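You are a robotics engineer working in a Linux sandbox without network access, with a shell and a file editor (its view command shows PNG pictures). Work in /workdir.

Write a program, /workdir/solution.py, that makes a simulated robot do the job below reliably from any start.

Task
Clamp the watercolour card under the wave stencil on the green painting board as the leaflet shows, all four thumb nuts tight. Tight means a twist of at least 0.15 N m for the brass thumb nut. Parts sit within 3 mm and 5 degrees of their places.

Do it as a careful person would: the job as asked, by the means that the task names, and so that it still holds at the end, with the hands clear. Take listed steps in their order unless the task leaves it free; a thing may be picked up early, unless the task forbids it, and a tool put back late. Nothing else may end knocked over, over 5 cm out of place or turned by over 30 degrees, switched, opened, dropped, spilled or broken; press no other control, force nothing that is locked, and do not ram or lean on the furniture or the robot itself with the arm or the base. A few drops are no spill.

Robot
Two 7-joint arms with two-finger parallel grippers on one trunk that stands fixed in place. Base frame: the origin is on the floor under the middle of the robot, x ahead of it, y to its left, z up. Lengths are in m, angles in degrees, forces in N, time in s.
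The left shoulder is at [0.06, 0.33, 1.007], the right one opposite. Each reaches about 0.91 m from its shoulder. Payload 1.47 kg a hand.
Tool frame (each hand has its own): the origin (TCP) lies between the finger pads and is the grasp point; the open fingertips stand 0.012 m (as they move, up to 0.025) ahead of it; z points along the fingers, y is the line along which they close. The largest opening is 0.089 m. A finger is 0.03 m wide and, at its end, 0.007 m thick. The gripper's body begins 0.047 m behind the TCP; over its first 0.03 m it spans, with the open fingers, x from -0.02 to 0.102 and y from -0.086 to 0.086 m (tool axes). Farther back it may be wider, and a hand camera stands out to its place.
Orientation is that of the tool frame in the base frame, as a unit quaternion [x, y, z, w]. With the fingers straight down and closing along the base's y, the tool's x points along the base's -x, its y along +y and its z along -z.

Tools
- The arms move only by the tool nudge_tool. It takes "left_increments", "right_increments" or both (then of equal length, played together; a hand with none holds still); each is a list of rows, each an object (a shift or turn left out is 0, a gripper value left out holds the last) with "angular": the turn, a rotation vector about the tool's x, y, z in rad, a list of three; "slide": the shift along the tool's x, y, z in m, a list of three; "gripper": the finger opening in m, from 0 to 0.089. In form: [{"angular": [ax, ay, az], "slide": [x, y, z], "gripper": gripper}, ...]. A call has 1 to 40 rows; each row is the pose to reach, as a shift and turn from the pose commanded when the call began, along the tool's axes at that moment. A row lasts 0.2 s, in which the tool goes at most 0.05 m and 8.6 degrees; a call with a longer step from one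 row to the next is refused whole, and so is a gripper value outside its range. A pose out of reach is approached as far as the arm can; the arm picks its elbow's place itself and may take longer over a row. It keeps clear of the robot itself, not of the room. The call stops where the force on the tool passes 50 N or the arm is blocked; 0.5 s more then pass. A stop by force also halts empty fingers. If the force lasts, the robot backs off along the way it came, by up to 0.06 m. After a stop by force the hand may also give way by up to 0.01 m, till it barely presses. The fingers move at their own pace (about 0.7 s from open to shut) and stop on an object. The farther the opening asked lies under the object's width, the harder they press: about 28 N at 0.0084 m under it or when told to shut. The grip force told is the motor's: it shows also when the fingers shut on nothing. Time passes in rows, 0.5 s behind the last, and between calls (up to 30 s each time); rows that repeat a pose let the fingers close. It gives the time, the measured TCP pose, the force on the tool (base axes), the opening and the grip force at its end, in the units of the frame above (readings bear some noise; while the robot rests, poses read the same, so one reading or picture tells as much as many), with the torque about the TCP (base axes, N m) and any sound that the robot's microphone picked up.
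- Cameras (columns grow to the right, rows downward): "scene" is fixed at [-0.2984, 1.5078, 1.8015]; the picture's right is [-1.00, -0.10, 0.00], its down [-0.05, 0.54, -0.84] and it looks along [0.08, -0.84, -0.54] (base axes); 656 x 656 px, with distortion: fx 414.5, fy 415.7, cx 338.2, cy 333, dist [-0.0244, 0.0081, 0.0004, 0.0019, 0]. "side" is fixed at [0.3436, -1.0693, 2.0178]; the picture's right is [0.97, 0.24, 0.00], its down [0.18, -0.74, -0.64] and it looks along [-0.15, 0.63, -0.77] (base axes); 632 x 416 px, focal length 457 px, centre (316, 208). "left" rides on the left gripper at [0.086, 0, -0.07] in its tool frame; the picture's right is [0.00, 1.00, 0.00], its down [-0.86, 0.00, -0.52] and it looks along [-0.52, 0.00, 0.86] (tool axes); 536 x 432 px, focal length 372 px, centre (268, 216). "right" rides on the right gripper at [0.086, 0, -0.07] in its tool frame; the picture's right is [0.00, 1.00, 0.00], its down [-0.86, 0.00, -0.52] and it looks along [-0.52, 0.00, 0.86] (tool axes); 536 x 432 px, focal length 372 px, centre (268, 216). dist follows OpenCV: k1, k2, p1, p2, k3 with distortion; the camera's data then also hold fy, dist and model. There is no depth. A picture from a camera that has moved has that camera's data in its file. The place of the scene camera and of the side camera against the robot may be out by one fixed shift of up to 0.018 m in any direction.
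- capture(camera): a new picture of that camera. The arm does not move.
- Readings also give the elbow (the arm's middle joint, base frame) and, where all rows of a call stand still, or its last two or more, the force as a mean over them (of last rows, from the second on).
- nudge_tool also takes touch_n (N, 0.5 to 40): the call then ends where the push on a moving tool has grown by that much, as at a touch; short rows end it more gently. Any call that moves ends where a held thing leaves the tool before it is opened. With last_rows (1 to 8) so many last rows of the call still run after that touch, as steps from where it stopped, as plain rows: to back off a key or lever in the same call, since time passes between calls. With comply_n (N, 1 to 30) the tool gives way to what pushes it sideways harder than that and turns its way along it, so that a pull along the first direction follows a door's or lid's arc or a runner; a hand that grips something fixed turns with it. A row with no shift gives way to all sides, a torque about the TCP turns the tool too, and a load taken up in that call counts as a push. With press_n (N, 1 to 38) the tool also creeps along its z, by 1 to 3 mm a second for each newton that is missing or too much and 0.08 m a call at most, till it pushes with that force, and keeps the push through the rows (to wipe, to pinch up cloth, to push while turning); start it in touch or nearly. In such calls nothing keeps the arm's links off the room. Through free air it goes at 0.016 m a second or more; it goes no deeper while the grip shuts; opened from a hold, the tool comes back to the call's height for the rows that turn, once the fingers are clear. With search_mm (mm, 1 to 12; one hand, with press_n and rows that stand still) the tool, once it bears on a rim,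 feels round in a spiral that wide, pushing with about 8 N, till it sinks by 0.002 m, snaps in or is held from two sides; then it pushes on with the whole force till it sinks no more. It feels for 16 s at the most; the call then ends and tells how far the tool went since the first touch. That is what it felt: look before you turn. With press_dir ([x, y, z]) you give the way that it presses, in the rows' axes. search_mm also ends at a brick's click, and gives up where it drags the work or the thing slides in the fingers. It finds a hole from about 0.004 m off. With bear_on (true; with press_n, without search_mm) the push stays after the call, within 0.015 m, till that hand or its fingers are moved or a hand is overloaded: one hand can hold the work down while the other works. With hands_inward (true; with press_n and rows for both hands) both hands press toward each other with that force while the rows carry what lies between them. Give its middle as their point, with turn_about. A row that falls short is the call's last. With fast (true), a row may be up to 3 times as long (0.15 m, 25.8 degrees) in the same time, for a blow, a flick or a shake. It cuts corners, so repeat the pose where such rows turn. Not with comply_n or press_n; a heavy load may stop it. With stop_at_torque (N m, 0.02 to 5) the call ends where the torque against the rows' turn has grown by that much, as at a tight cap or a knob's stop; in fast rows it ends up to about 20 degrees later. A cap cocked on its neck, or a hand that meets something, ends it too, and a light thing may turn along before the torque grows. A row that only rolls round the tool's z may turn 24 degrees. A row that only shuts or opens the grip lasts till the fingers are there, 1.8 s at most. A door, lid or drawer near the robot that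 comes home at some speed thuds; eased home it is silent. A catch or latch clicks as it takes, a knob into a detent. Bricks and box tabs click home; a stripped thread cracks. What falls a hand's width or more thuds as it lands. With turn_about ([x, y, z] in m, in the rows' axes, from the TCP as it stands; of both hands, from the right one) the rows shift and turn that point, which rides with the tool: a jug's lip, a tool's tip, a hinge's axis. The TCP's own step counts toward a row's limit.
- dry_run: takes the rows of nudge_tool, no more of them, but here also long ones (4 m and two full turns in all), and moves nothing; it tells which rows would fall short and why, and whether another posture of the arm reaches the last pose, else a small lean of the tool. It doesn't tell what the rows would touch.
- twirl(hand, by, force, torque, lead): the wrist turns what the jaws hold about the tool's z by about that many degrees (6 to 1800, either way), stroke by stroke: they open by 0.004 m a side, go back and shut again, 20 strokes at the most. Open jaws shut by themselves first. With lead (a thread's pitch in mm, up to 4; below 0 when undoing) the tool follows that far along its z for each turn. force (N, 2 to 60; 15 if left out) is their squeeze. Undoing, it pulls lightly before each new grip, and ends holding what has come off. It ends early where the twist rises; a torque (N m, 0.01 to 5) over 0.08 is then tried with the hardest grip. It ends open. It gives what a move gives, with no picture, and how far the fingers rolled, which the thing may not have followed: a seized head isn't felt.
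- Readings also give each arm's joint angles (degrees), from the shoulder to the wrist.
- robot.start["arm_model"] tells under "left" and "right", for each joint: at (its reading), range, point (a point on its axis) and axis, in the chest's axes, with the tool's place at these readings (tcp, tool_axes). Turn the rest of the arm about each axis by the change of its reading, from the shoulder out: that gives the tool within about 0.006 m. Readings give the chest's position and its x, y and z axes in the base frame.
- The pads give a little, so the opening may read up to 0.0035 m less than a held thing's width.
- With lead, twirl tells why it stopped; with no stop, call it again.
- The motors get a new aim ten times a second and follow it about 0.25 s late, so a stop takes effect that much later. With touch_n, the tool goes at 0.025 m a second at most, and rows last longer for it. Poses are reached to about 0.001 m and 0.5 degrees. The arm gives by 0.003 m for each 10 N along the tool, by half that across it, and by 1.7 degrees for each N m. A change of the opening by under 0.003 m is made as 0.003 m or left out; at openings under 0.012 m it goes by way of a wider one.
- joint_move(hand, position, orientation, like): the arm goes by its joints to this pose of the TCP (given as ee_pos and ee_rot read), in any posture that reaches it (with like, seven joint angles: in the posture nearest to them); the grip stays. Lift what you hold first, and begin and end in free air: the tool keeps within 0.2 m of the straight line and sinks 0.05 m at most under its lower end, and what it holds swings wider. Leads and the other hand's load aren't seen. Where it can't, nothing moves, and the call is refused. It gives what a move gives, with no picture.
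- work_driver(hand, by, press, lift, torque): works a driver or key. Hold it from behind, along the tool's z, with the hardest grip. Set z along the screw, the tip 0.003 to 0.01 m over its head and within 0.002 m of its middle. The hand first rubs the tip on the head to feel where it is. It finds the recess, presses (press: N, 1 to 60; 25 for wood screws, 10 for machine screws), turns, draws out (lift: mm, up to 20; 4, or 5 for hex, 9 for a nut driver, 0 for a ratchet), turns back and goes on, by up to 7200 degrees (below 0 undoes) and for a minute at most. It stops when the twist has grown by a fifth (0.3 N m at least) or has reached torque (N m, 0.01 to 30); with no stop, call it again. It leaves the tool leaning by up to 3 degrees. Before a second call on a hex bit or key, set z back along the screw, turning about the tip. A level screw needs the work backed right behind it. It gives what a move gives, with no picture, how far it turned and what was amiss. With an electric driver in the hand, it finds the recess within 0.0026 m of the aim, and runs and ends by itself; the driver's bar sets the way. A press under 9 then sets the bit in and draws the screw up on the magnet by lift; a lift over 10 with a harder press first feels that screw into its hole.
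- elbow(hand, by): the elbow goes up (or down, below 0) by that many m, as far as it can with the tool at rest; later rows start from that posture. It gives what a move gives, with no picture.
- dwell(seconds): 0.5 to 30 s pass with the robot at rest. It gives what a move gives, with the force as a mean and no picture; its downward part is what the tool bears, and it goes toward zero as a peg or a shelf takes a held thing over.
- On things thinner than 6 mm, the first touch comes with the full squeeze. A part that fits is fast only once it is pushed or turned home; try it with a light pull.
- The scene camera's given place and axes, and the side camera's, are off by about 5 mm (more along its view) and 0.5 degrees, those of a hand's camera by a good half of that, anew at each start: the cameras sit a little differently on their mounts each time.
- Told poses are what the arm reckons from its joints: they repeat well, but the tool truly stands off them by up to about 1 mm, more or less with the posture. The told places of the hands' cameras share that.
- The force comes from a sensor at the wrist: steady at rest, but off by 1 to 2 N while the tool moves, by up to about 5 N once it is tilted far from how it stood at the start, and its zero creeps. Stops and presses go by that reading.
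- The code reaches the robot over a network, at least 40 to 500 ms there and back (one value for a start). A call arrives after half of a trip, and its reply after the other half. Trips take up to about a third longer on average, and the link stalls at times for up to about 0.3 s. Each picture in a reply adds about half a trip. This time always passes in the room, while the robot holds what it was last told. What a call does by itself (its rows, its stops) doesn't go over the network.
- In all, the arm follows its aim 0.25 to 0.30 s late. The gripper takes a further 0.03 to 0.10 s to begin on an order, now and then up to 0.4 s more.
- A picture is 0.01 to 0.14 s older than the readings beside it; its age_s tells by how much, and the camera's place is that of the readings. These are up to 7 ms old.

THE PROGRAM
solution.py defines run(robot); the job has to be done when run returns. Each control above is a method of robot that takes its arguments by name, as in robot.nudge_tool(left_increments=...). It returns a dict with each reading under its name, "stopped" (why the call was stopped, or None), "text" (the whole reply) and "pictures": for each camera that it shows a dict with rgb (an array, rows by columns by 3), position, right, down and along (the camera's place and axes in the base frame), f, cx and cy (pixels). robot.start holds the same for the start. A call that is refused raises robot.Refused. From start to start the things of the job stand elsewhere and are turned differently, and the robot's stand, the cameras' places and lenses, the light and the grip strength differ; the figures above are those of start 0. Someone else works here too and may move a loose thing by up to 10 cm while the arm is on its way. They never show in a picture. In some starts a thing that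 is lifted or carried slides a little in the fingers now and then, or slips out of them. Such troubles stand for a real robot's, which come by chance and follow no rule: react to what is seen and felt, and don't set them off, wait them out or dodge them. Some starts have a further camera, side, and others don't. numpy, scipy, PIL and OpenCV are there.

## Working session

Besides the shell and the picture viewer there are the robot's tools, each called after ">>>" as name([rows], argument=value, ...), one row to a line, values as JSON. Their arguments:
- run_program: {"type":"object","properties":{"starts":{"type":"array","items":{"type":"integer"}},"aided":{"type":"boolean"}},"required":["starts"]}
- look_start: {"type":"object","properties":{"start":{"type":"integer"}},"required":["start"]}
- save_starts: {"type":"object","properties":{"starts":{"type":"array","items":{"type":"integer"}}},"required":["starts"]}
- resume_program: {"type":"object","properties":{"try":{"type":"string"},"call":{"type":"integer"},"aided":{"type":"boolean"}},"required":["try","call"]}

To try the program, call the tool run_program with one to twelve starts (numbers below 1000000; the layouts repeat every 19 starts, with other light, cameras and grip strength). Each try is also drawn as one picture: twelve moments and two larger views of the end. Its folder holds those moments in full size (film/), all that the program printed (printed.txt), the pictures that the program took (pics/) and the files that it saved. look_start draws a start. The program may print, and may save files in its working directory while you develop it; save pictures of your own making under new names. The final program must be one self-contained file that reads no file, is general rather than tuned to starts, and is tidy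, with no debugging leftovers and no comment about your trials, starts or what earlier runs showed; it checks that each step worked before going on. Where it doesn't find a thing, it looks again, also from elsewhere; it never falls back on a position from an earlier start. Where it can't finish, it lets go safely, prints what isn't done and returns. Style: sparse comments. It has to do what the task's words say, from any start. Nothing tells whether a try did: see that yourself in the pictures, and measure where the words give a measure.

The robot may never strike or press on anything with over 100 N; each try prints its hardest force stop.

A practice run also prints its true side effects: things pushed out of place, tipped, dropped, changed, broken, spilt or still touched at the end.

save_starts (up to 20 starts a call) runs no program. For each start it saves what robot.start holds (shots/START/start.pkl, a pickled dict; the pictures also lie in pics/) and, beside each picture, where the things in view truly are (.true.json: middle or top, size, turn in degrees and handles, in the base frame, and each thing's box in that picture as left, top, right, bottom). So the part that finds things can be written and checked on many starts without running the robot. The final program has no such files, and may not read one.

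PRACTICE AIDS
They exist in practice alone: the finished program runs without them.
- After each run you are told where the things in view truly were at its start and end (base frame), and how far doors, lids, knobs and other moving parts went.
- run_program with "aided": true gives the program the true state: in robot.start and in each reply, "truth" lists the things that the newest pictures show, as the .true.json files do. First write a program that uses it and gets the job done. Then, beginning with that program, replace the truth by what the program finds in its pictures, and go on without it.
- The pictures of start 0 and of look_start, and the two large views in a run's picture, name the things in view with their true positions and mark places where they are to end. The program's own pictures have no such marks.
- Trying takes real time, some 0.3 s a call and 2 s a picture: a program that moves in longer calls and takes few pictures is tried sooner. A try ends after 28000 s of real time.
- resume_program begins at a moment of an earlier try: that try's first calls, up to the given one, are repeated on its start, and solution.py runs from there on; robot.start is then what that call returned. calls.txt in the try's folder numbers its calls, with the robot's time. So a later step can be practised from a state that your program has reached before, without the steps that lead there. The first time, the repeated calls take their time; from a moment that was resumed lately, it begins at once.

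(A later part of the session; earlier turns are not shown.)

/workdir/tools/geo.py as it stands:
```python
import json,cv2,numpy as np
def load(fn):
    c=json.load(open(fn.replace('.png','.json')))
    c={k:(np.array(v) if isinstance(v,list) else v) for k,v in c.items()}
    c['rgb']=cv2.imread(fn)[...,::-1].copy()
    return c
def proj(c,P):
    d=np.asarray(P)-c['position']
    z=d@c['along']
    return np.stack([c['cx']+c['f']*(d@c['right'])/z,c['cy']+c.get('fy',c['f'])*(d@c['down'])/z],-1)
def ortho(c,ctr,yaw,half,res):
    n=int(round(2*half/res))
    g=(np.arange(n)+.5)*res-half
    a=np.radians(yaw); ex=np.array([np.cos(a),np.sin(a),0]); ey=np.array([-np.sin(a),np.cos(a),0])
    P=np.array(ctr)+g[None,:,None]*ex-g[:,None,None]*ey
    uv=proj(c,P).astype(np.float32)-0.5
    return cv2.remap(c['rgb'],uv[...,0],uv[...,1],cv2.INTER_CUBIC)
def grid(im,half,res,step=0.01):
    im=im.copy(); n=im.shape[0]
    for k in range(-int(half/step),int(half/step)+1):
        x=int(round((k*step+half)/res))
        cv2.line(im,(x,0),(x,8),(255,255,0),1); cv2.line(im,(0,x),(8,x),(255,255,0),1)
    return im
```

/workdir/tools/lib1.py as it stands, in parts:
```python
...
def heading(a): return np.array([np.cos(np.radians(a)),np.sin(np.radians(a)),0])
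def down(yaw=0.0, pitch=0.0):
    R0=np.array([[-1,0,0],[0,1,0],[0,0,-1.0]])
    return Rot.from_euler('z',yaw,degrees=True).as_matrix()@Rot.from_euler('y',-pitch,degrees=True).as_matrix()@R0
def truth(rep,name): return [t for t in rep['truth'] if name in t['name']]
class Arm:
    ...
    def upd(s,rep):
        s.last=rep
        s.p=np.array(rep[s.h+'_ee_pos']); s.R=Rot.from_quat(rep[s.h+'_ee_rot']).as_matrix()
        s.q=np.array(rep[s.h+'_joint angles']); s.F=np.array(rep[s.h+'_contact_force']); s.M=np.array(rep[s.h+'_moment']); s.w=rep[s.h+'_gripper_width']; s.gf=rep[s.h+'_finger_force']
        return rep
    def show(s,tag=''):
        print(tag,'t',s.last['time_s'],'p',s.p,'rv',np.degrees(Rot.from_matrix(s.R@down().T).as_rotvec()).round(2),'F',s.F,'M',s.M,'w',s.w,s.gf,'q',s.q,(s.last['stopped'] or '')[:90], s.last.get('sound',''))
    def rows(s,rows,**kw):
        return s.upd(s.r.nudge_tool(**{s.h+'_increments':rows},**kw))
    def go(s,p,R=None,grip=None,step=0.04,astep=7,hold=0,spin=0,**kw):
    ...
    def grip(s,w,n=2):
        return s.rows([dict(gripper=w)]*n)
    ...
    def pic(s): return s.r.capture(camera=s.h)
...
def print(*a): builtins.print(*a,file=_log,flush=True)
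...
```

View /workdir/view/a.png

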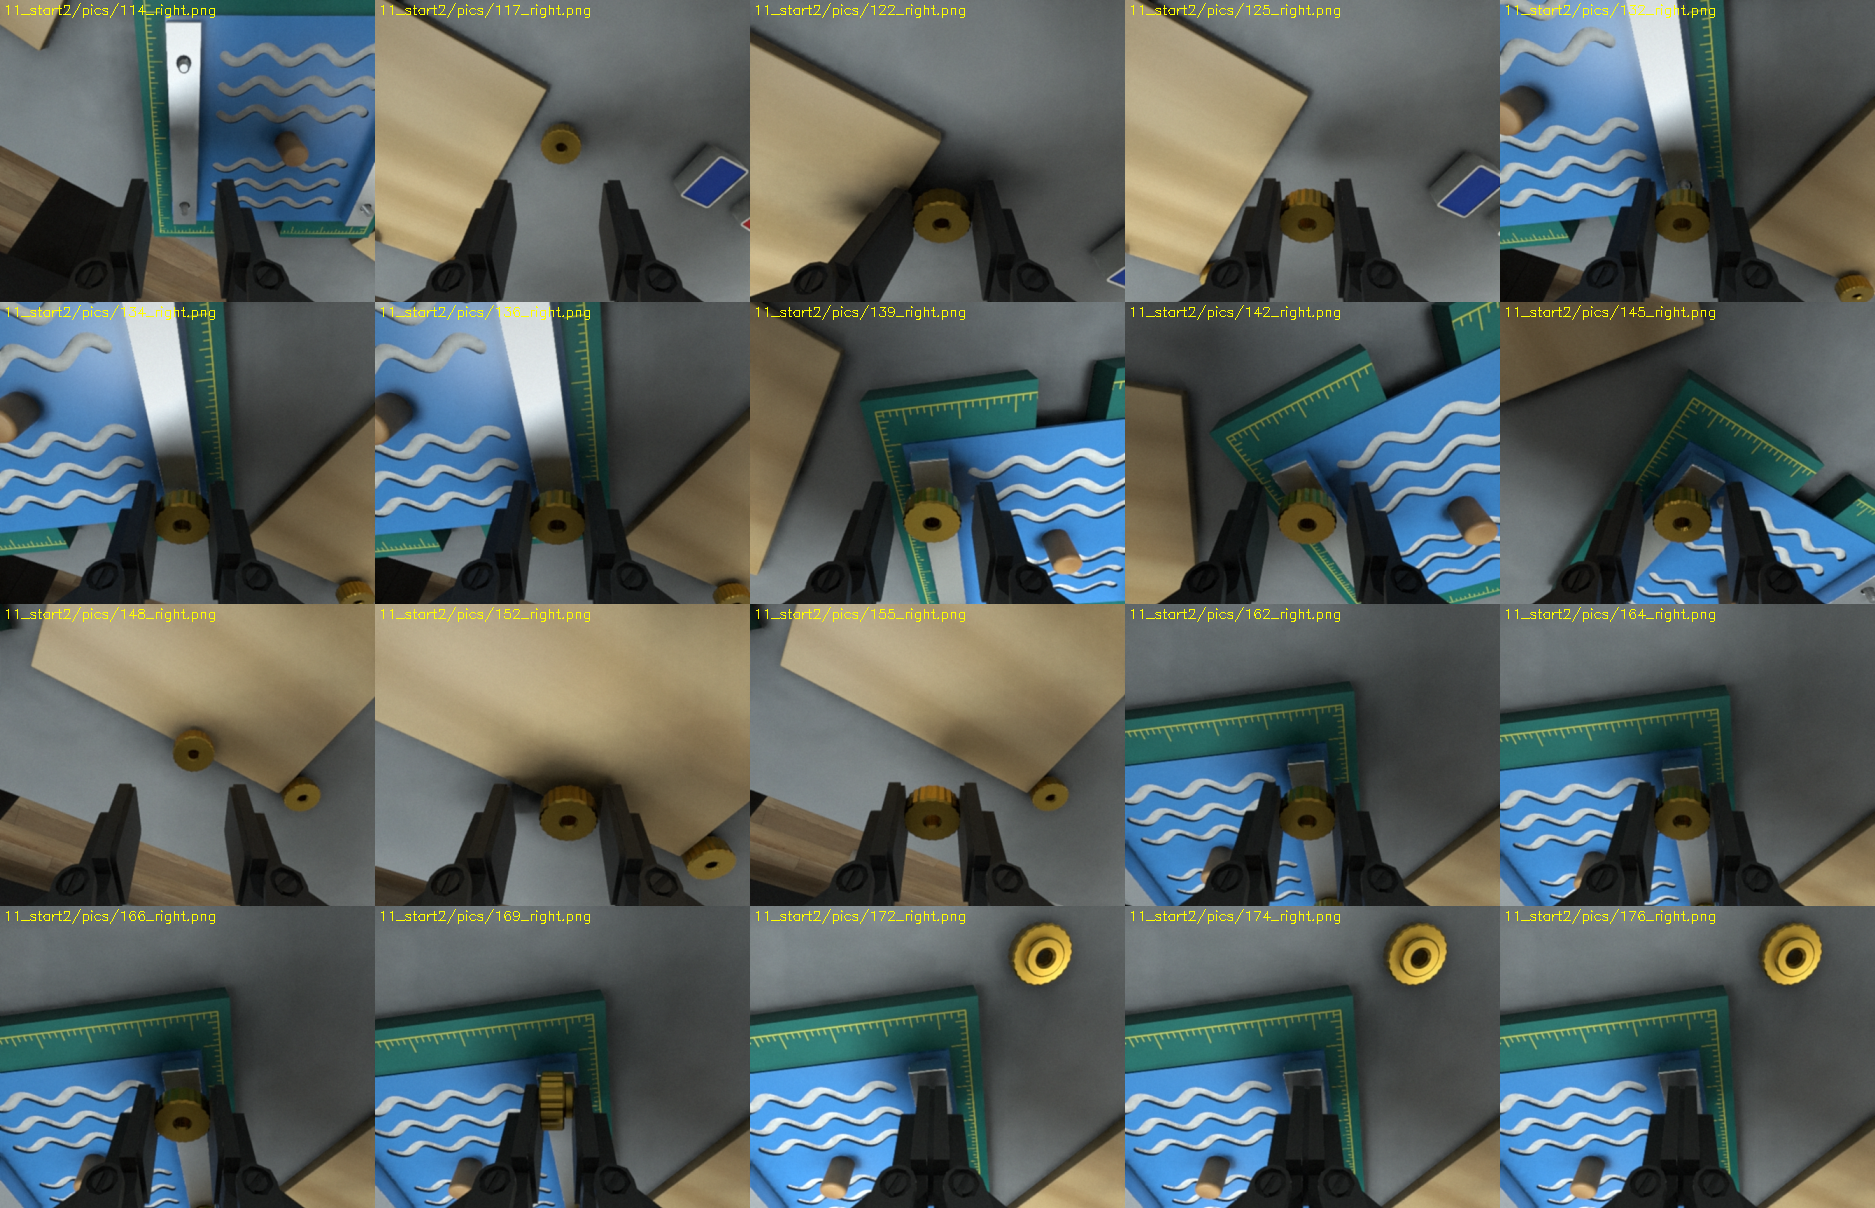

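```bash
cd /workdir; grep -n twirl runs/011_start2/calls.txt | head -4; sed -n '118,142p' runs/011_start2/calls.txt | tr '\n' ';'; cat tools/lib1.py > solution.py; cat >> solution.py <<'E'
def extra(r): return {k:r[k] for k in r if not k.startswith(('left','right','chest','text','truth','pictures','time'))}
def nut(rep,p):
    n=truth(rep,'nut'); n=min(n,key=lambda t:np.linalg.norm(np.array(t['centre'][:2])-p[:2])); return n['centre'],n['yaw'],n['tilt']
def run(robot):
    A=Arm(robot,'right')
    p0=A.p.copy()
    A.grip(0.0,3); A.show('grip'); print(nut(A.pic(),p0))
    for i in range(14):
        A.rows([dict(angular=[0,0,np.radians(1.5)])]*1+[dict(angular=[0,0,np.radians(1.5)])]*2); print(i,A.M,A.F,A.q[6],A.w,extra(A.last))
        if A.M[2]>0.33: break
    r=A.pic(); print(nut(r,p0),truth(r,'green'))
    A.grip(0.04,3)
    A.go(A.p+Z*0.05)
    c=np.array([0.543,-0.0275,0]); yaw=-51.9; ex=heading(yaw); ey=heading(yaw+90)
    k,z,stud,off=([0.509,-0.279,0],0.748,c+.068*ex+.052*ey,[0.002,0.001,0])
    A.go(A.p,down(-180+20)); R=down(-90)
    A.go(k+Z*0.83,R,grip=0.04); A.show()
    A.upd(robot.elbow(hand='right',by=0.1)); A.show('elbow'); print(extra(A.last),A.last['right_elbow'])
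    p=k+Z*(z+0.002+0.0252)
    A.go(p,R,hold=2,step=0.01); A.grip(0.0,3); A.show('gripped')
    A.go(A.p*[1,1,0]+Z*0.83,step=0.01)
    A.go(stud+Z*0.83,R,step=0.02); A.show()
    A.upd(robot.elbow(hand='right',by=0.1)); A.show('elbow'); print(extra(A.last),A.last['right_elbow'])
    p=stud+off+Z*(0.778+0.0272+0.003)
    A.go(p,R,step=0.01); A.show('hover'); print(stud,nut(A.pic(),stud))
    A.go(A.p-Z*0.012,step=0.001,touch_n=3); A.show('touch'); print(nut(A.pic(),stud))
    A.rows([{}]*5,press_n=6,search_mm=4); A.show('search'); print(extra(A.last),nut(A.pic(),stud))
    for i in range(2):
        A.rows([dict(angular=[0,0,np.radians(8*(j+1))]) for j in range(15)],press_n=3); A.show('turn'); print(extra(A.last),nut(A.pic(),stud))
    A.go(A.p+Z*0.004,step=0.001,touch_n=3); A.show('pull'); print(nut(A.pic(),stud))
E
```

```text
114:114 194.9 s twirl
116:116 255.6 s twirl
118:118 323.5 s twirl
140:140 370.9 s twirl
118 323.5 s twirl;119 323.6 s capture;120 328.3 s nudge_tool;121 330.0 s nudge_tool;122 330.1 s capture;123 332.4 s nudge_tool;124 333.5 s nudge_tool;125 334.5 s nudge_tool;126 334.6 s capture;127 336.5 s nudge_tool;128 338.4 s nudge_tool;129 338.5 s capture;130 342.0 s nudge_tool;131 343.3 s nudge_tool;132 344.3 s nudge_tool;133 345.4 s nudge_tool;134 346.4 s nudge_tool;135 346.5 s capture;136 348.6 s nudge_tool;137 348.7 s capture;138 350.4 s nudge_tool;139 350.5 s capture;140 370.9 s twirl;141 371.0 s capture;142 390.4 s twirl;
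```

```bash
cd /workdir; ls; ls tools runs; cat tools/lib0.py; cat tools/cal1.py
```

```text
pics
runs
shots
solution.py
start0
tools
view
runs:
002_start2
003_start2
004_start2
005_start13
005_start16
005_start2
006_start2
007_start13
007_start16
008_start13
009_start2
010_start2
011_start2

tools:
cal1.py
geo.py
lib0.py
lib1.py
mont.py
summ.py
import numpy as np, time, pickle
from scipy.spatial.transform import Rotation as Rot
Z=np.array([0,0,1.0])
def rot(axis,deg):
    axis=np.asarray(axis,float)
    return Rot.from_rotvec(axis/np.linalg.norm(axis)*np.radians(deg)).as_matrix()
def heading(a): return np.array([np.cos(np.radians(a)),np.sin(np.radians(a)),0])
def down(yaw=0.0, pitch=0.0):
    R0=np.array([[-1,0,0],[0,1,0],[0,0,-1.0]])
    return Rot.from_euler('z',yaw,degrees=True).as_matrix()@Rot.from_euler('y',-pitch,degrees=True).as_matrix()@R0
def truth(rep,name): return [t for t in rep['truth'] if name in t['name']]
class Arm:
    def __init__(s,robot,hand):
        s.r=robot; s.h=hand; s.upd(robot.start)
    def upd(s,rep):
        s.last=rep
        s.p=np.array(rep[s.h+'_ee_pos']); s.R=Rot.from_quat(rep[s.h+'_ee_rot']).as_matrix()
        s.q=np.array(rep[s.h+'_joint angles']); s.F=np.array(rep[s.h+'_contact_force']); s.M=np.array(rep[s.h+'_moment']); s.w=rep[s.h+'_gripper_width']; s.gf=rep[s.h+'_finger_force']
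        return rep
    def show(s,tag=''):
        print(tag,'t',s.last['time_s'],'p',s.p,'rv',np.degrees(Rot.from_matrix(s.R@down().T).as_rotvec()).round(2),'F',s.F,'M',s.M,'w',s.w,s.gf,'q',s.q,(s.last['stopped'] or '')[:90], s.last.get('sound',''))
    def rows(s,rows,**kw):
        return s.upd(s.r.nudge_tool(**{s.h+'_increments':rows},**kw))
    def go(s,p,R=None,grip=None,step=0.04,astep=7,hold=0,spin=0,**kw):
        R=s.R if R is None else R
        d=s.R.T@(np.array(p)-s.p); a=Rot.from_matrix(s.R.T@R).as_rotvec()
        n=max(1,int(np.ceil(max(np.linalg.norm(d)/step,np.degrees(np.linalg.norm(a))/astep))))
        n=min(n,40-hold)
        rows=[dict(slide=list(d*k/n),angular=list(a*k/n)) for k in list(range(1,n+1))+[n]*hold]
        if grip is not None:
            for r in rows: r['gripper']=grip
        return s.rows(rows,**kw)
    def grip(s,w,n=2):
        return s.rows([dict(gripper=w)]*n)
    def jm(s,p,R,like=None):
        kw={} if like is None else dict(like=list(like))
        return s.upd(s.r.joint_move(hand=s.h,position=list(map(float,p)),orientation=list(Rot.from_matrix(R).as_quat()),**kw))
    def pic(s): return s.r.capture(camera=s.h)
import builtins
_log=open('log.txt','w')
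def print(*a): builtins.print(*a,file=_log,flush=True)
np.set_printoptions(suppress=True,linewidth=200)
def settle(s,p,R,n=4,tol=0.00025,atol=0.15,log=False):
    for k in range(n):
        e=np.array(p)-s.p; a=np.degrees(Rot.from_matrix(R@s.R.T).as_rotvec())
        if log: print('   err',(e*1e3).round(2),a.round(2))
        if np.abs(e).max()<tol and np.abs(a).max()<atol: break
        s.go(p,R,hold=1)
Arm.settle=settle
import sys,glob; sys.path.insert(0,'tools')
from geo import *
from scipy.optimize import least_squares
from scipy.spatial.transform import Rotation as Rot
from scipy.ndimage import gaussian_filter1d
def campose(c,m):
    A=np.column_stack([c['right'],c['down'],c['along']]); u,_,vt=np.linalg.svd(A); A=u@vt
    return c['position']+A@m[3:6], A@Rot.from_rotvec(m[:3]).as_matrix()
def pr(c,m,P,df=0,k1=0):
    p,A=campose(c,m); d=(P-p)@A
    xy=d[...,:2]/d[...,2:]
    return xy*(1+k1*(xy**2).sum(-1,keepdims=True))*(c['f']+df)+[c['cx']-.5,c['cy']-.5]
def model(a,b):
    P=[];T=[]
    for s in(-1,1):
        for t in np.arange(-.088,.0881,.001):
            P.append((s*a,t*.093/.088,0));T.append((0,1,0))
            if s>0 or abs(t)>.02: P.append((t,s*b,0));T.append((1,0,0))
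    return np.array(P),np.array(T,float)
def world(x,P):
    return P@Rot.from_euler('z',x[2]).as_matrix().T+[x[0],x[1],x[3]]
def meas(c,m,x,reach):
    P,T=model(x[4],x[5]); uv=pr(c,m,world(x,P),x[6],x[7]); t=pr(c,m,world(x,P+T*1e-3),x[6],x[7])-uv
    n=np.stack([-t[:,1],t[:,0]],1); n/=np.linalg.norm(n,axis=1,keepdims=True)
    s=np.arange(-reach-4,reach+4.01,.5)
    g=(uv[:,None]+s[None,:,None]*n[:,None]).astype(np.float32)
    im=c['rgb'].astype(np.float32); ch=im[...,0]-0.5*im[...,2]
    pf=cv2.remap(ch,g[...,0],g[...,1],cv2.INTER_LINEAR,borderValue=np.nan)
    yel=cv2.remap(im[...,1]-im[...,2],g[...,0],g[...,1],cv2.INTER_LINEAR)
    r=-gaussian_filter1d(pf,2.4,axis=1,order=2)
    r=np.nan_to_num(r,nan=-1); r[:,:8]=-1; r[:,-8:]=-1
    r[yel<12]=-1
    k=r.argmax(1); i=np.arange(len(k)); k=np.clip(k,1,len(s)-2)
    a,b,cc=r[i,k-1],r[i,k],r[i,k+1]
    ok=(b>0.4)&(a>0)&(cc>0)
    off=s[k]+.25*(a-cc)/np.where(ok,a-2*b+cc,-1)
    return i[ok],(uv+n*off[:,None])[ok],n[ok]
def fit(cs,x0,m0,free,reaches=(12,6,3,2,2)):
    v=np.r_[x0,m0]; free=np.array(free)
    for reach in reaches:
        M=[meas(c,v[8:],v[:8],reach) for c in cs]
        def res(y,split=False):
            w=v.copy(); w[free]=y; P=world(w,model(w[4],w[5])[0])
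            out=[((pr(c,w[8:],P[i],w[6],w[7])-q)*n).sum(1) for c,(i,q,n) in zip(cs,M)]
            return out if split else np.concatenate(out)
        sc=np.array([1e-3,1e-3,1e-2,1e-3,1e-3,1e-3,1,1e-2,1e-2,1e-2,1e-2,1e-3,1e-3,1e-3])[free]
        v[free]=least_squares(res,v[free],loss='cauchy',f_scale=max(.3,reach/6),x_scale=sc).x
    return v,res(v[free],True)
def sh(v): return 'xy %.5f %.5f yaw %.3f z %.5f ab %.5f %.5f df %.2f k1 %.4f'%(v[0],v[1],np.degrees(v[2]),*v[3:8])+' rot '+str(np.degrees(v[8:11]).round(2))+' sh '+str((v[11:]*1e3).round(2))
if __name__=='__main__':
  for d,x in (('runs/007_start13',[.531,-.005,np.radians(-76)]),('runs/007_start16',[.539,.029,np.radians(5)])):
    for h in('right','left'):
        cs=[load(f) for f in sorted(glob.glob(d+f'/pics/*_{h}.png'))[1:]]
        x0=np.r_[x,.758,.090,.095,0,0]
        v,r=fit(cs,x0,np.zeros(6),[0,1,2,8,9,10,11,12,13]); print(h,sh(v),[round(float(np.median(abs(a))),2) for a in r])
        v2,r=fit(cs,v[:8],v[8:],[0,1,2,4,5,6,7,8,9,10,11,12,13],(2,2)); print('  free',sh(v2),[round(float(np.median(abs(a))),2) for a in r])
        print('   ',end='')
        for c in cs:
            w,r=fit([c],v2[:8],v2[8:],[0,1,2],(3,2)); print((np.r_[(w[:2]-v2[:2])*1e3,np.degrees(w[2]-v2[2])]).round(2),round(float(np.median(abs(r[0]))),2),end='; ')
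        print()
```

```bash
cd /workdir; tail -n 120 solution.py; cat tools/geo.py; cat tools/mont.py; cat tools/summ.py
```

```text
        return s.rows([dict(gripper=w)]*n)
    def jm(s,p,R,like=None):
        kw={} if like is None else dict(like=list(like))
        return s.upd(s.r.joint_move(hand=s.h,position=list(map(float,p)),orientation=list(Rot.from_matrix(R).as_quat()),**kw))
    def pic(s): return s.r.capture(camera=s.h)
import builtins
_log=open('log.txt','w')
def print(*a): builtins.print(*a,file=_log,flush=True)
np.set_printoptions(suppress=True,linewidth=200)
def settle(s,p,R,n=4,tol=0.00025,atol=0.15,log=False):
    for k in range(n):
        e=np.array(p)-s.p; a=np.degrees(Rot.from_matrix(R@s.R.T).as_rotvec())
        if log: print('   err',(e*1e3).round(2),a.round(2))
        if np.abs(e).max()<tol and np.abs(a).max()<atol: break
        s.go(p,R,hold=1)
Arm.settle=settle
import cv2
from scipy.optimize import least_squares
from scipy.spatial.transform import Rotation as Rot
from scipy.ndimage import gaussian_filter1d
def campose(c,m):
    A=np.column_stack([c['right'],c['down'],c['along']]); u,_,vt=np.linalg.svd(A); A=u@vt
    return c['position']+A@m[3:6], A@Rot.from_rotvec(m[:3]).as_matrix()
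def pr(c,m,P,df=0,k1=0):
    p,A=campose(c,m); d=(P-p)@A
    xy=d[...,:2]/d[...,2:]
    return xy*(1+k1*(xy**2).sum(-1,keepdims=True))*(c['f']+df)+[c['cx']-.5,c['cy']-.5]
def model(a,b):
    P=[];T=[]
    for s in(-1,1):
        for t in np.arange(-.088,.0881,.001):
            P.append((s*a,t*.093/.088,0));T.append((0,1,0))
            if s>0 or abs(t)>.02: P.append((t,s*b,0));T.append((1,0,0))
    return np.array(P),np.array(T,float)
def world(x,P):
    return P@Rot.from_euler('z',x[2]).as_matrix().T+[x[0],x[1],x[3]]
def meas(c,m,x,reach):
    P,T=model(x[4],x[5]); uv=pr(c,m,world(x,P),x[6],x[7]); t=pr(c,m,world(x,P+T*1e-3),x[6],x[7])-uv
    n=np.stack([-t[:,1],t[:,0]],1); n/=np.linalg.norm(n,axis=1,keepdims=True)
    s=np.arange(-reach-4,reach+4.01,.5)
    g=(uv[:,None]+s[None,:,None]*n[:,None]).astype(np.float32)
    im=c['rgb'].astype(np.float32); ch=im[...,0]-0.5*im[...,2]
    pf=cv2.remap(ch,g[...,0],g[...,1],cv2.INTER_LINEAR,borderValue=np.nan)
    yel=cv2.remap(im[...,1]-im[...,2],g[...,0],g[...,1],cv2.INTER_LINEAR)
    r=-gaussian_filter1d(pf,2.4,axis=1,order=2)
    r=np.nan_to_num(r,nan=-1); r[:,:8]=-1; r[:,-8:]=-1
    r[yel<12]=-1
    k=r.argmax(1); i=np.arange(len(k)); k=np.clip(k,1,len(s)-2)
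    a,b,cc=r[i,k-1],r[i,k],r[i,k+1]
    ok=(b>0.4)&(a>0)&(cc>0)
    off=s[k]+.25*(a-cc)/np.where(ok,a-2*b+cc,-1)
    return i[ok],(uv+n*off[:,None])[ok],n[ok]
def fit(cs,x0,m0,free,reaches=(12,6,3,2,2)):
    v=np.r_[x0,m0]; free=np.array(free)
    for reach in reaches:
        M=[meas(c,v[8:],v[:8],reach) for c in cs]
        def res(y,split=False):
            w=v.copy(); w[free]=y; P=world(w,model(w[4],w[5])[0])
            out=[((pr(c,w[8:],P[i],w[6],w[7])-q)*n).sum(1) for c,(i,q,n) in zip(cs,M)]
            return out if split else np.concatenate(out)
        sc=np.array([1e-3,1e-3,1e-2,1e-3,1e-3,1e-3,1,1e-2,1e-2,1e-2,1e-2,1e-3,1e-3,1e-3])[free]
        v[free]=least_squares(res,v[free],loss='cauchy',f_scale=max(.3,reach/6),x_scale=sc).x
    return v,res(v[free],True)
def sh(v): return 'xy %.5f %.5f yaw %.3f z %.5f ab %.5f %.5f df %.2f k1 %.4f'%(v[0],v[1],np.degrees(v[2]),*v[3:8])+' rot '+str(np.degrees(v[8:11]).round(2))+' sh '+str((v[11:]*1e3).round(2))
def calib(arm,b,yaws):
    c=np.array(b['centre'])*[1,1,0]; cs=[]
    for yaw,h,o in zip(yaws,(.87,.83,.87,.83,.92),((0,0,0),(.04,.03,0),(0,0,0),(-.04,-.04,0),(0,.04,0))):
        arm.go(c+Z*h+o,down(yaw),grip=0.089,hold=1); cs.append(arm.pic()['pictures'][arm.h])
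    v,r=fit(cs,np.r_[c[:2],np.radians(b['yaw']),.758,.0888,.094,0,0],np.zeros(6),[0,1,2,8,9,10,11,12,13]); print(arm.h,sh(v))
    arm.v=v
    return np.r_[v[:2],0],np.degrees(v[2])
def lay_card(L,c,yaw,cd):
    ex=heading(yaw); ey=heading(yaw+90)
    top=np.array(cd['centre']); top[2]=0.86
    L.go(L.p*[1,1,0]+Z*0.96)
    L.go(top+Z*0.1,down(90),grip=0.04)
    L.go(top+Z*0.008,hold=2,step=0.02)
    L.grip(0.0,5); L.go(L.p+Z*0.06,step=0.01)
    reach=0.108+0.008; th=35
    zt=ex*np.cos(np.radians(th))-Z*np.sin(np.radians(th)); xt=-ey
    R=np.column_stack([xt,np.cross(zt,xt),zt])
    foot=c+ex*0.055+Z*0.757
    L.go(c+Z*0.97,down(yaw+90))
    L.go(foot-zt*reach+Z*0.06,R)
    L.go(foot-zt*reach+Z*0.01,R,hold=2)
    L.go(foot-zt*reach+Z*0.001,R,hold=2,step=0.002); L.show('down'); print(truth(L.pic(),'card'))
    for w in (0.02,0.04,0.06,0.07):
        L.grip(w,2); L.show('open'); print(truth(L.pic(),'card'))
    L.go(L.p-zt*0.03,step=0.003); L.show('out')
    L.go(L.p+Z*0.1); print(truth(L.pic(),'card'))
def extra(r): return {k:r[k] for k in r if not k.startswith(('left','right','chest','text','truth','pictures','time'))}
def nut(rep,p):
    n=truth(rep,'nut'); n=min(n,key=lambda t:np.linalg.norm(np.array(t['centre'][:2])-p[:2])); return n['centre'],n['yaw'],n['tilt']
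def run(robot):
    A=Arm(robot,'right')
    p0=A.p.copy()
    A.grip(0.0,3); A.show('grip'); print(nut(A.pic(),p0))
    for i in range(14):
        A.rows([dict(angular=[0,0,np.radians(1.5)])]*1+[dict(angular=[0,0,np.radians(1.5)])]*2); print(i,A.M,A.F,A.q[6],A.w,extra(A.last))
        if A.M[2]>0.33: break
    r=A.pic(); print(nut(r,p0),truth(r,'green'))
    A.grip(0.04,3)
    A.go(A.p+Z*0.05)
    c=np.array([0.543,-0.0275,0]); yaw=-51.9; ex=heading(yaw); ey=heading(yaw+90)
    k,z,stud,off=([0.509,-0.279,0],0.748,c+.068*ex+.052*ey,[0.002,0.001,0])
    A.go(A.p,down(-180+20)); R=down(-90)
    A.go(k+Z*0.83,R,grip=0.04); A.show()
    A.upd(robot.elbow(hand='right',by=0.1)); A.show('elbow'); print(extra(A.last),A.last['right_elbow'])
    p=k+Z*(z+0.002+0.0252)
    A.go(p,R,hold=2,step=0.01); A.grip(0.0,3); A.show('gripped')
    A.go(A.p*[1,1,0]+Z*0.83,step=0.01)
    A.go(stud+Z*0.83,R,step=0.02); A.show()
    A.upd(robot.elbow(hand='right',by=0.1)); A.show('elbow'); print(extra(A.last),A.last['right_elbow'])
    p=stud+off+Z*(0.778+0.0272+0.003)
    A.go(p,R,step=0.01); A.show('hover'); print(stud,nut(A.pic(),stud))
    A.go(A.p-Z*0.012,step=0.001,touch_n=3); A.show('touch'); print(nut(A.pic(),stud))
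    A.rows([{}]*5,press_n=6,search_mm=4); A.show('search'); print(extra(A.last),nut(A.pic(),stud))
    for i in range(2):
        A.rows([dict(angular=[0,0,np.radians(8*(j+1))]) for j in range(15)],press_n=3); A.show('turn'); print(extra(A.last),nut(A.pic(),stud))
    A.go(A.p+Z*0.004,step=0.001,touch_n=3); A.show('pull'); print(nut(A.pic(),stud))
import json,cv2,numpy as np
def load(fn):
    c=json.load(open(fn.replace('.png','.json')))
    c={k:(np.array(v) if isinstance(v,list) else v) for k,v in c.items()}
    c['rgb']=cv2.imread(fn)[...,::-1].copy()
    return c
def proj(c,P):
    d=np.asarray(P)-c['position']
    z=d@c['along']
    return np.stack([c['cx']+c['f']*(d@c['right'])/z,c['cy']+c.get('fy',c['f'])*(d@c['down'])/z],-1)
def ortho(c,ctr,yaw,half,res):
    n=int(round(2*half/res))
    g=(np.arange(n)+.5)*res-half
    a=np.radians(yaw); ex=np.array([np.cos(a),np.sin(a),0]); ey=np.array([-np.sin(a),np.cos(a),0])
    P=np.array(ctr)+g[None,:,None]*ex-g[:,None,None]*ey
    uv=proj(c,P).astype(np.float32)-0.5
    return cv2.remap(c['rgb'],uv[...,0],uv[...,1],cv2.INTER_CUBIC)
def grid(im,half,res,step=0.01):
    im=im.copy(); n=im.shape[0]
    for k in range(-int(half/step),int(half/step)+1):
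        x=int(round((k*step+half)/res))
        cv2.line(im,(x,0),(x,8),(255,255,0),1); cv2.line(im,(0,x),(8,x),(255,255,0),1)
    return im
import sys,cv2,numpy as np
def mont(files,cols,out,scale=1.0,labels=None):
    ims=[cv2.imread(f) if isinstance(f,str) else f for f in files]
    if scale!=1: ims=[cv2.resize(i,None,fx=scale,fy=scale,interpolation=cv2.INTER_CUBIC if scale>1 else cv2.INTER_AREA) for i in ims]
    h=max(i.shape[0] for i in ims); w=max(i.shape[1] for i in ims)
    rows=(len(ims)+cols-1)//cols
    M=np.zeros((rows*h,cols*w,3),np.uint8)
    for k,i in enumerate(ims):
        r,c=divmod(k,cols); M[r*h:r*h+i.shape[0],c*w:c*w+i.shape[1]]=i
        lab=labels[k] if labels else (files[k][-28:] if isinstance(files[k],str) else str(k))
        cv2.putText(M,lab,(c*w+3,r*h+14),cv2.FONT_HERSHEY_SIMPLEX,0.45,(0,255,255),1)
    cv2.imwrite(out,M)
if __name__=='__main__':
    mont(sys.argv[4:],int(sys.argv[2]),sys.argv[1],float(sys.argv[3]))
import pickle,json,glob
for i in range(19):
    s=pickle.load(open(f'shots/{i}/start.pkl','rb'))
    print(i, s['left_ee_pos'], s['left_ee_rot'], s['right_ee_pos'], s['right_ee_rot'], s['chest position'], list(s['pictures']))
    t=json.load(open(f'shots/{i}/pics/000_scene.true.json'))
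    for th in t['things']:
        print('    ', th['name'][:16].ljust(16), th['centre'], th['size'], th['yaw'], th['tilt'], th['foot_top_z'], {k:v for k,v in th.items() if k not in ('name','centre','size','yaw','tilt','foot_top_z','box')} or '')
```

>>> resume_program(try="runs/011_start2", call=119, aided=true)

```text
start 2: the program ran to its end; ended at 387 s after 39 calls; force stops 0; side effects: mount nut1 is still touched; picture: runs/012_start2/film.png
truly, at the start (base frame, m): green painting board middle [0.544, -0.026, 0.759], turned -52.0 degrees; stiff watercolour card middle [0.694, 0.225, 0.806], turned -180.0 degrees; wave stencil middle [0.572, 0.225, 0.767], turned -90.0 degrees; clamp bar middle [0.6, -0.199, 0.753], turned -90.0 degrees; clamp bar middle [0.634, -0.245, 0.753], turned 81.0 degrees; brass thumb nut middle [0.668, -0.38, 0.747], turned -89.0 degrees; brass thumb nut middle [0.509, -0.279, 0.755], turned -146.0 degrees; brass thumb nut middle [0.511, -0.364, 0.749], turned -72.0 degrees; brass thumb nut middle [0.827, -0.263, 0.747], turned -34.0 degrees; stencil rest middle [0.6, 0.225, 0.754], turned -90.0 degrees; clamp board middle [0.6, -0.265, 0.744], turned -90.0 degrees; painting board leaflet middle [0.878, 0.104, 0.873], turned -86.0 degrees
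truly, at the end (base frame, m): green painting board middle [0.543, -0.024, 0.759], turned -51.0 degrees; stiff watercolour card middle [0.543, -0.025, 0.757], turned -51.0 degrees; wave stencil middle [0.543, -0.025, 0.769], turned -51.0 degrees; clamp bar middle [0.586, -0.077, 0.765], turned -51.0 degrees; clamp bar middle [0.501, 0.029, 0.765], turned -51.0 degrees; brass thumb nut middle [0.546, -0.11, 0.777], turned -97.0 degrees; brass thumb nut middle [0.627, -0.044, 0.782], turned -29.0 degrees; brass thumb nut middle [0.516, -0.372, 0.747], turned -76.0 degrees; brass thumb nut middle [0.827, -0.263, 0.747], turned -34.0 degrees; clamp board middle [0.604, -0.27, 0.744], turned -90.0 degrees; stencil rest middle [0.6, 0.225, 0.754], turned -90.0 degrees; painting board leaflet middle [0.878, 0.104, 0.873], turned -86.0 degrees; large blue pan middle [0.697, -0.482, 0.748], turned -88.0 degrees
```

```bash
cd /workdir; ls runs; cat runs/$(ls runs | tail -1)/log.txt
```

```text
002_start2
003_start2
004_start2
005_start13
005_start16
005_start2
006_start2
007_start13
007_start16
008_start13
009_start2
010_start2
011_start2
012_start2
grip t 325.1 p [ 0.5441 -0.1123  0.7955] rv [ 0.49  0.24 70.05] F [0.2 0.1 0.1] M [ 0.01  0.07 -0.02] w 0.0255 28.0 q [ 47.6  27.7 -25.  113.2  17.3  43.  122.1]  
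([0.543, -0.113, 0.777], -97.0, 0)
0 [0.   0.02 0.12] [-0.6  0.   0.1] 123.3 0.0255 {'stopped': None}
1 [-0.02  0.04  0.11] [-0.4 -0.1  0.2] 124.5 0.0258 {'stopped': None}
2 [-0.06 -0.1   0.17] [0.3 0.6 0.1] 126.0 0.0258 {'stopped': None}
3 [-0.06 -0.04  0.11] [1.2 0.6 0.1] 127.3 0.0258 {'stopped': None}
4 [0.01 0.03 0.07] [-1.   0.1  1. ] 128.9 0.0258 {'stopped': None}
5 [0.04 0.09 0.02] [0.5 0.4 0.3] 130.2 0.0258 {'stopped': None}
6 [-0.03  0.03  0.04] [0.4 0.3 0.2] 131.5 0.0255 {'stopped': None}
7 [-0.07 -0.08  0.09] [0.  0.3 0.4] 133.0 0.0255 {'stopped': None}
8 [0.05 0.07 0.01] [0.5 0.3 0.1] 134.3 0.0255 {'stopped': None}
9 [-0.11 -0.13  0.01] [0.6 0.4 0.2] 135.8 0.0255 {'stopped': None}
10 [ 0.    0.06 -0.05] [-0.2 -0.3  0.2] 137.3 0.0255 {'stopped': None}
11 [-0.08 -0.02 -0.03] [0.6 0.  0. ] 138.7 0.0251 {'stopped': None}
12 [-0.04 -0.03  0.01] [0.3 0.2 0.2] 139.9 0.0251 {'stopped': None}
13 [-0.03  0.07 -0.04] [-1.2  0.1  0.1] 141.6 0.0251 {'stopped': None}
([0.543, -0.113, 0.777], -99.0, 0) [{'name': 'green painting board', 'centre': [0.543, -0.027, 0.759], 'size': [0.19, 0.2, 0.038], 'yaw': -52.0, 'tilt': 0, 'foot_top_z': [0.74, 0.777]}]
 t 355.1 p [ 0.5087 -0.2791  0.83  ] rv [  0.25   0.13 -90.16] F [-0.1  0.3  0.1] M [-0.05  0.01 -0.01] w 0.0399 0.0 q [ 10.    8.5  -3.6 131.4   1.1  39.9 -84.3]  
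elbow t 356.0 p [ 0.5091 -0.2799  0.8299] rv [  0.13  -0.   -90.16] F [-0.1  0.3 -0.1] M [-0.05  0.02  0.  ] w 0.0399 0.1 q [ 10.    8.6  -3.7 131.4   1.1  40.  -84.2]  
{'stopped': None} [0.1549, -0.3169, 1.2891]
gripped t 359.9 p [ 0.5092 -0.2787  0.7754] rv [  0.13   0.   -89.68] F [0.  0.2 0.4] M [-0.04  0.    0.  ] w 0.0258 27.5 q [ 12.5  16.1  -5.8 132.6   3.3  31.3 -86.3]  
 t 365.0 p [ 0.6266 -0.0501  0.8292] rv [  0.13   0.13 -90.16] F [ 0.   0.  -0.2] M [-0.01  0.02  0.  ] w 0.0258 27.8 q [ 25.7  39.6   0.8  83.7  -0.5  56.7 -63.2]  
elbow t 365.9 p [ 0.6264 -0.0501  0.8296] rv [  0.13   0.13 -90.16] F [-0.3  0.3 -0.3] M [-0.04 -0.02  0.  ] w 0.0258 27.7 q [ 25.6  39.5   0.9  83.8  -0.5  56.6 -63.2]  
{'stopped': None} [0.264, -0.231, 1.2001]
hover t 367.3 p [ 0.6281 -0.0473  0.8076] rv [ -0.38  -0.38 -90.16] F [-0.1  0.3 -0.3] M [-0.04  0.01  0.  ] w 0.0258 28.2 q [ 26.   42.    0.7  83.3  -1.1  54.8 -62.6]  
[ 0.62587906 -0.04892572  0.        ] ([0.628, -0.051, 0.788], -148.0, 3)
touch t 369.4 p [ 0.6285 -0.0469  0.8047] rv [ -0.25  -0.38 -90.16] F [0.1 0.  0.4] M [0.01 0.   0.  ] w 0.0258 28.1 q [ 26.   42.4   0.8  83.3  -1.1  54.5 -62.6] stopped in row 7 (right hand): the force on the tool changed by as much as was asked; the  
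([0.629, -0.051, 0.785], -148.0, 2)
search t 377.6 p [ 0.626  -0.0438  0.8013] rv [ -0.64  -0.64 -90.32] F [-0.3 -0.2  1. ] M [-0.03  0.02  0.  ] w 0.0258 27.5 q [ 26.3  42.6   1.   83.3  -1.7  54.4 -61.7] stopped in row 5 (right hand): it sank and bears again, or is held from two sides; the com 
{'stopped': 'stopped in row 5 (right hand): it sank and bears again, or is held from two sides; the commanded pose is now the measured one', 'the right tool went since the first touch': [-0.0027, 0.003, -0.0034], 'stopped in row 5 (right hand)': 'it sank and bears again, or is held from two sides; the commanded pose is now the measured one'} ([0.626, -0.048, 0.783], -148.0, 0)
turn t 381.5 p [ 0.6294 -0.0498  0.8007] rv [ -0.93   1.39 149.25] F [ 1.1 -7.   4.3] M [-0.11 -0.01  0.04] w 0.0258 28.1 q [ 41.8  44.7 -20.6  83.   16.   55.5  48.2]  
{'stopped': None} ([0.626, -0.048, 0.783], 91.0, 0)
turn t 385.3 p [ 0.6237 -0.0454  0.8001] rv [-0.7   0.58 29.54] F [-6.  -3.   2.4] M [0.   0.12 0.02] w 0.0255 27.6 q [ 55.3  50.4 -40.   82.2  33.9  60.5 158.9]  
{'stopped': None} ([0.627, -0.044, 0.782], -29.0, 0)
pull t 387.1 p [ 0.6237 -0.0454  0.8001] rv [-0.7   0.58 29.54] F [0.3 0.  0.3] M [ 0.02  0.   -0.02] w 0.0255 28.0 q [ 55.2  50.3 -39.9  82.3  33.9  60.5 158.9] stopped in row 5 (right hand): the force on the tool changed by as much as was asked; the  
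([0.627, -0.044, 0.782], -29.0, 0)
```

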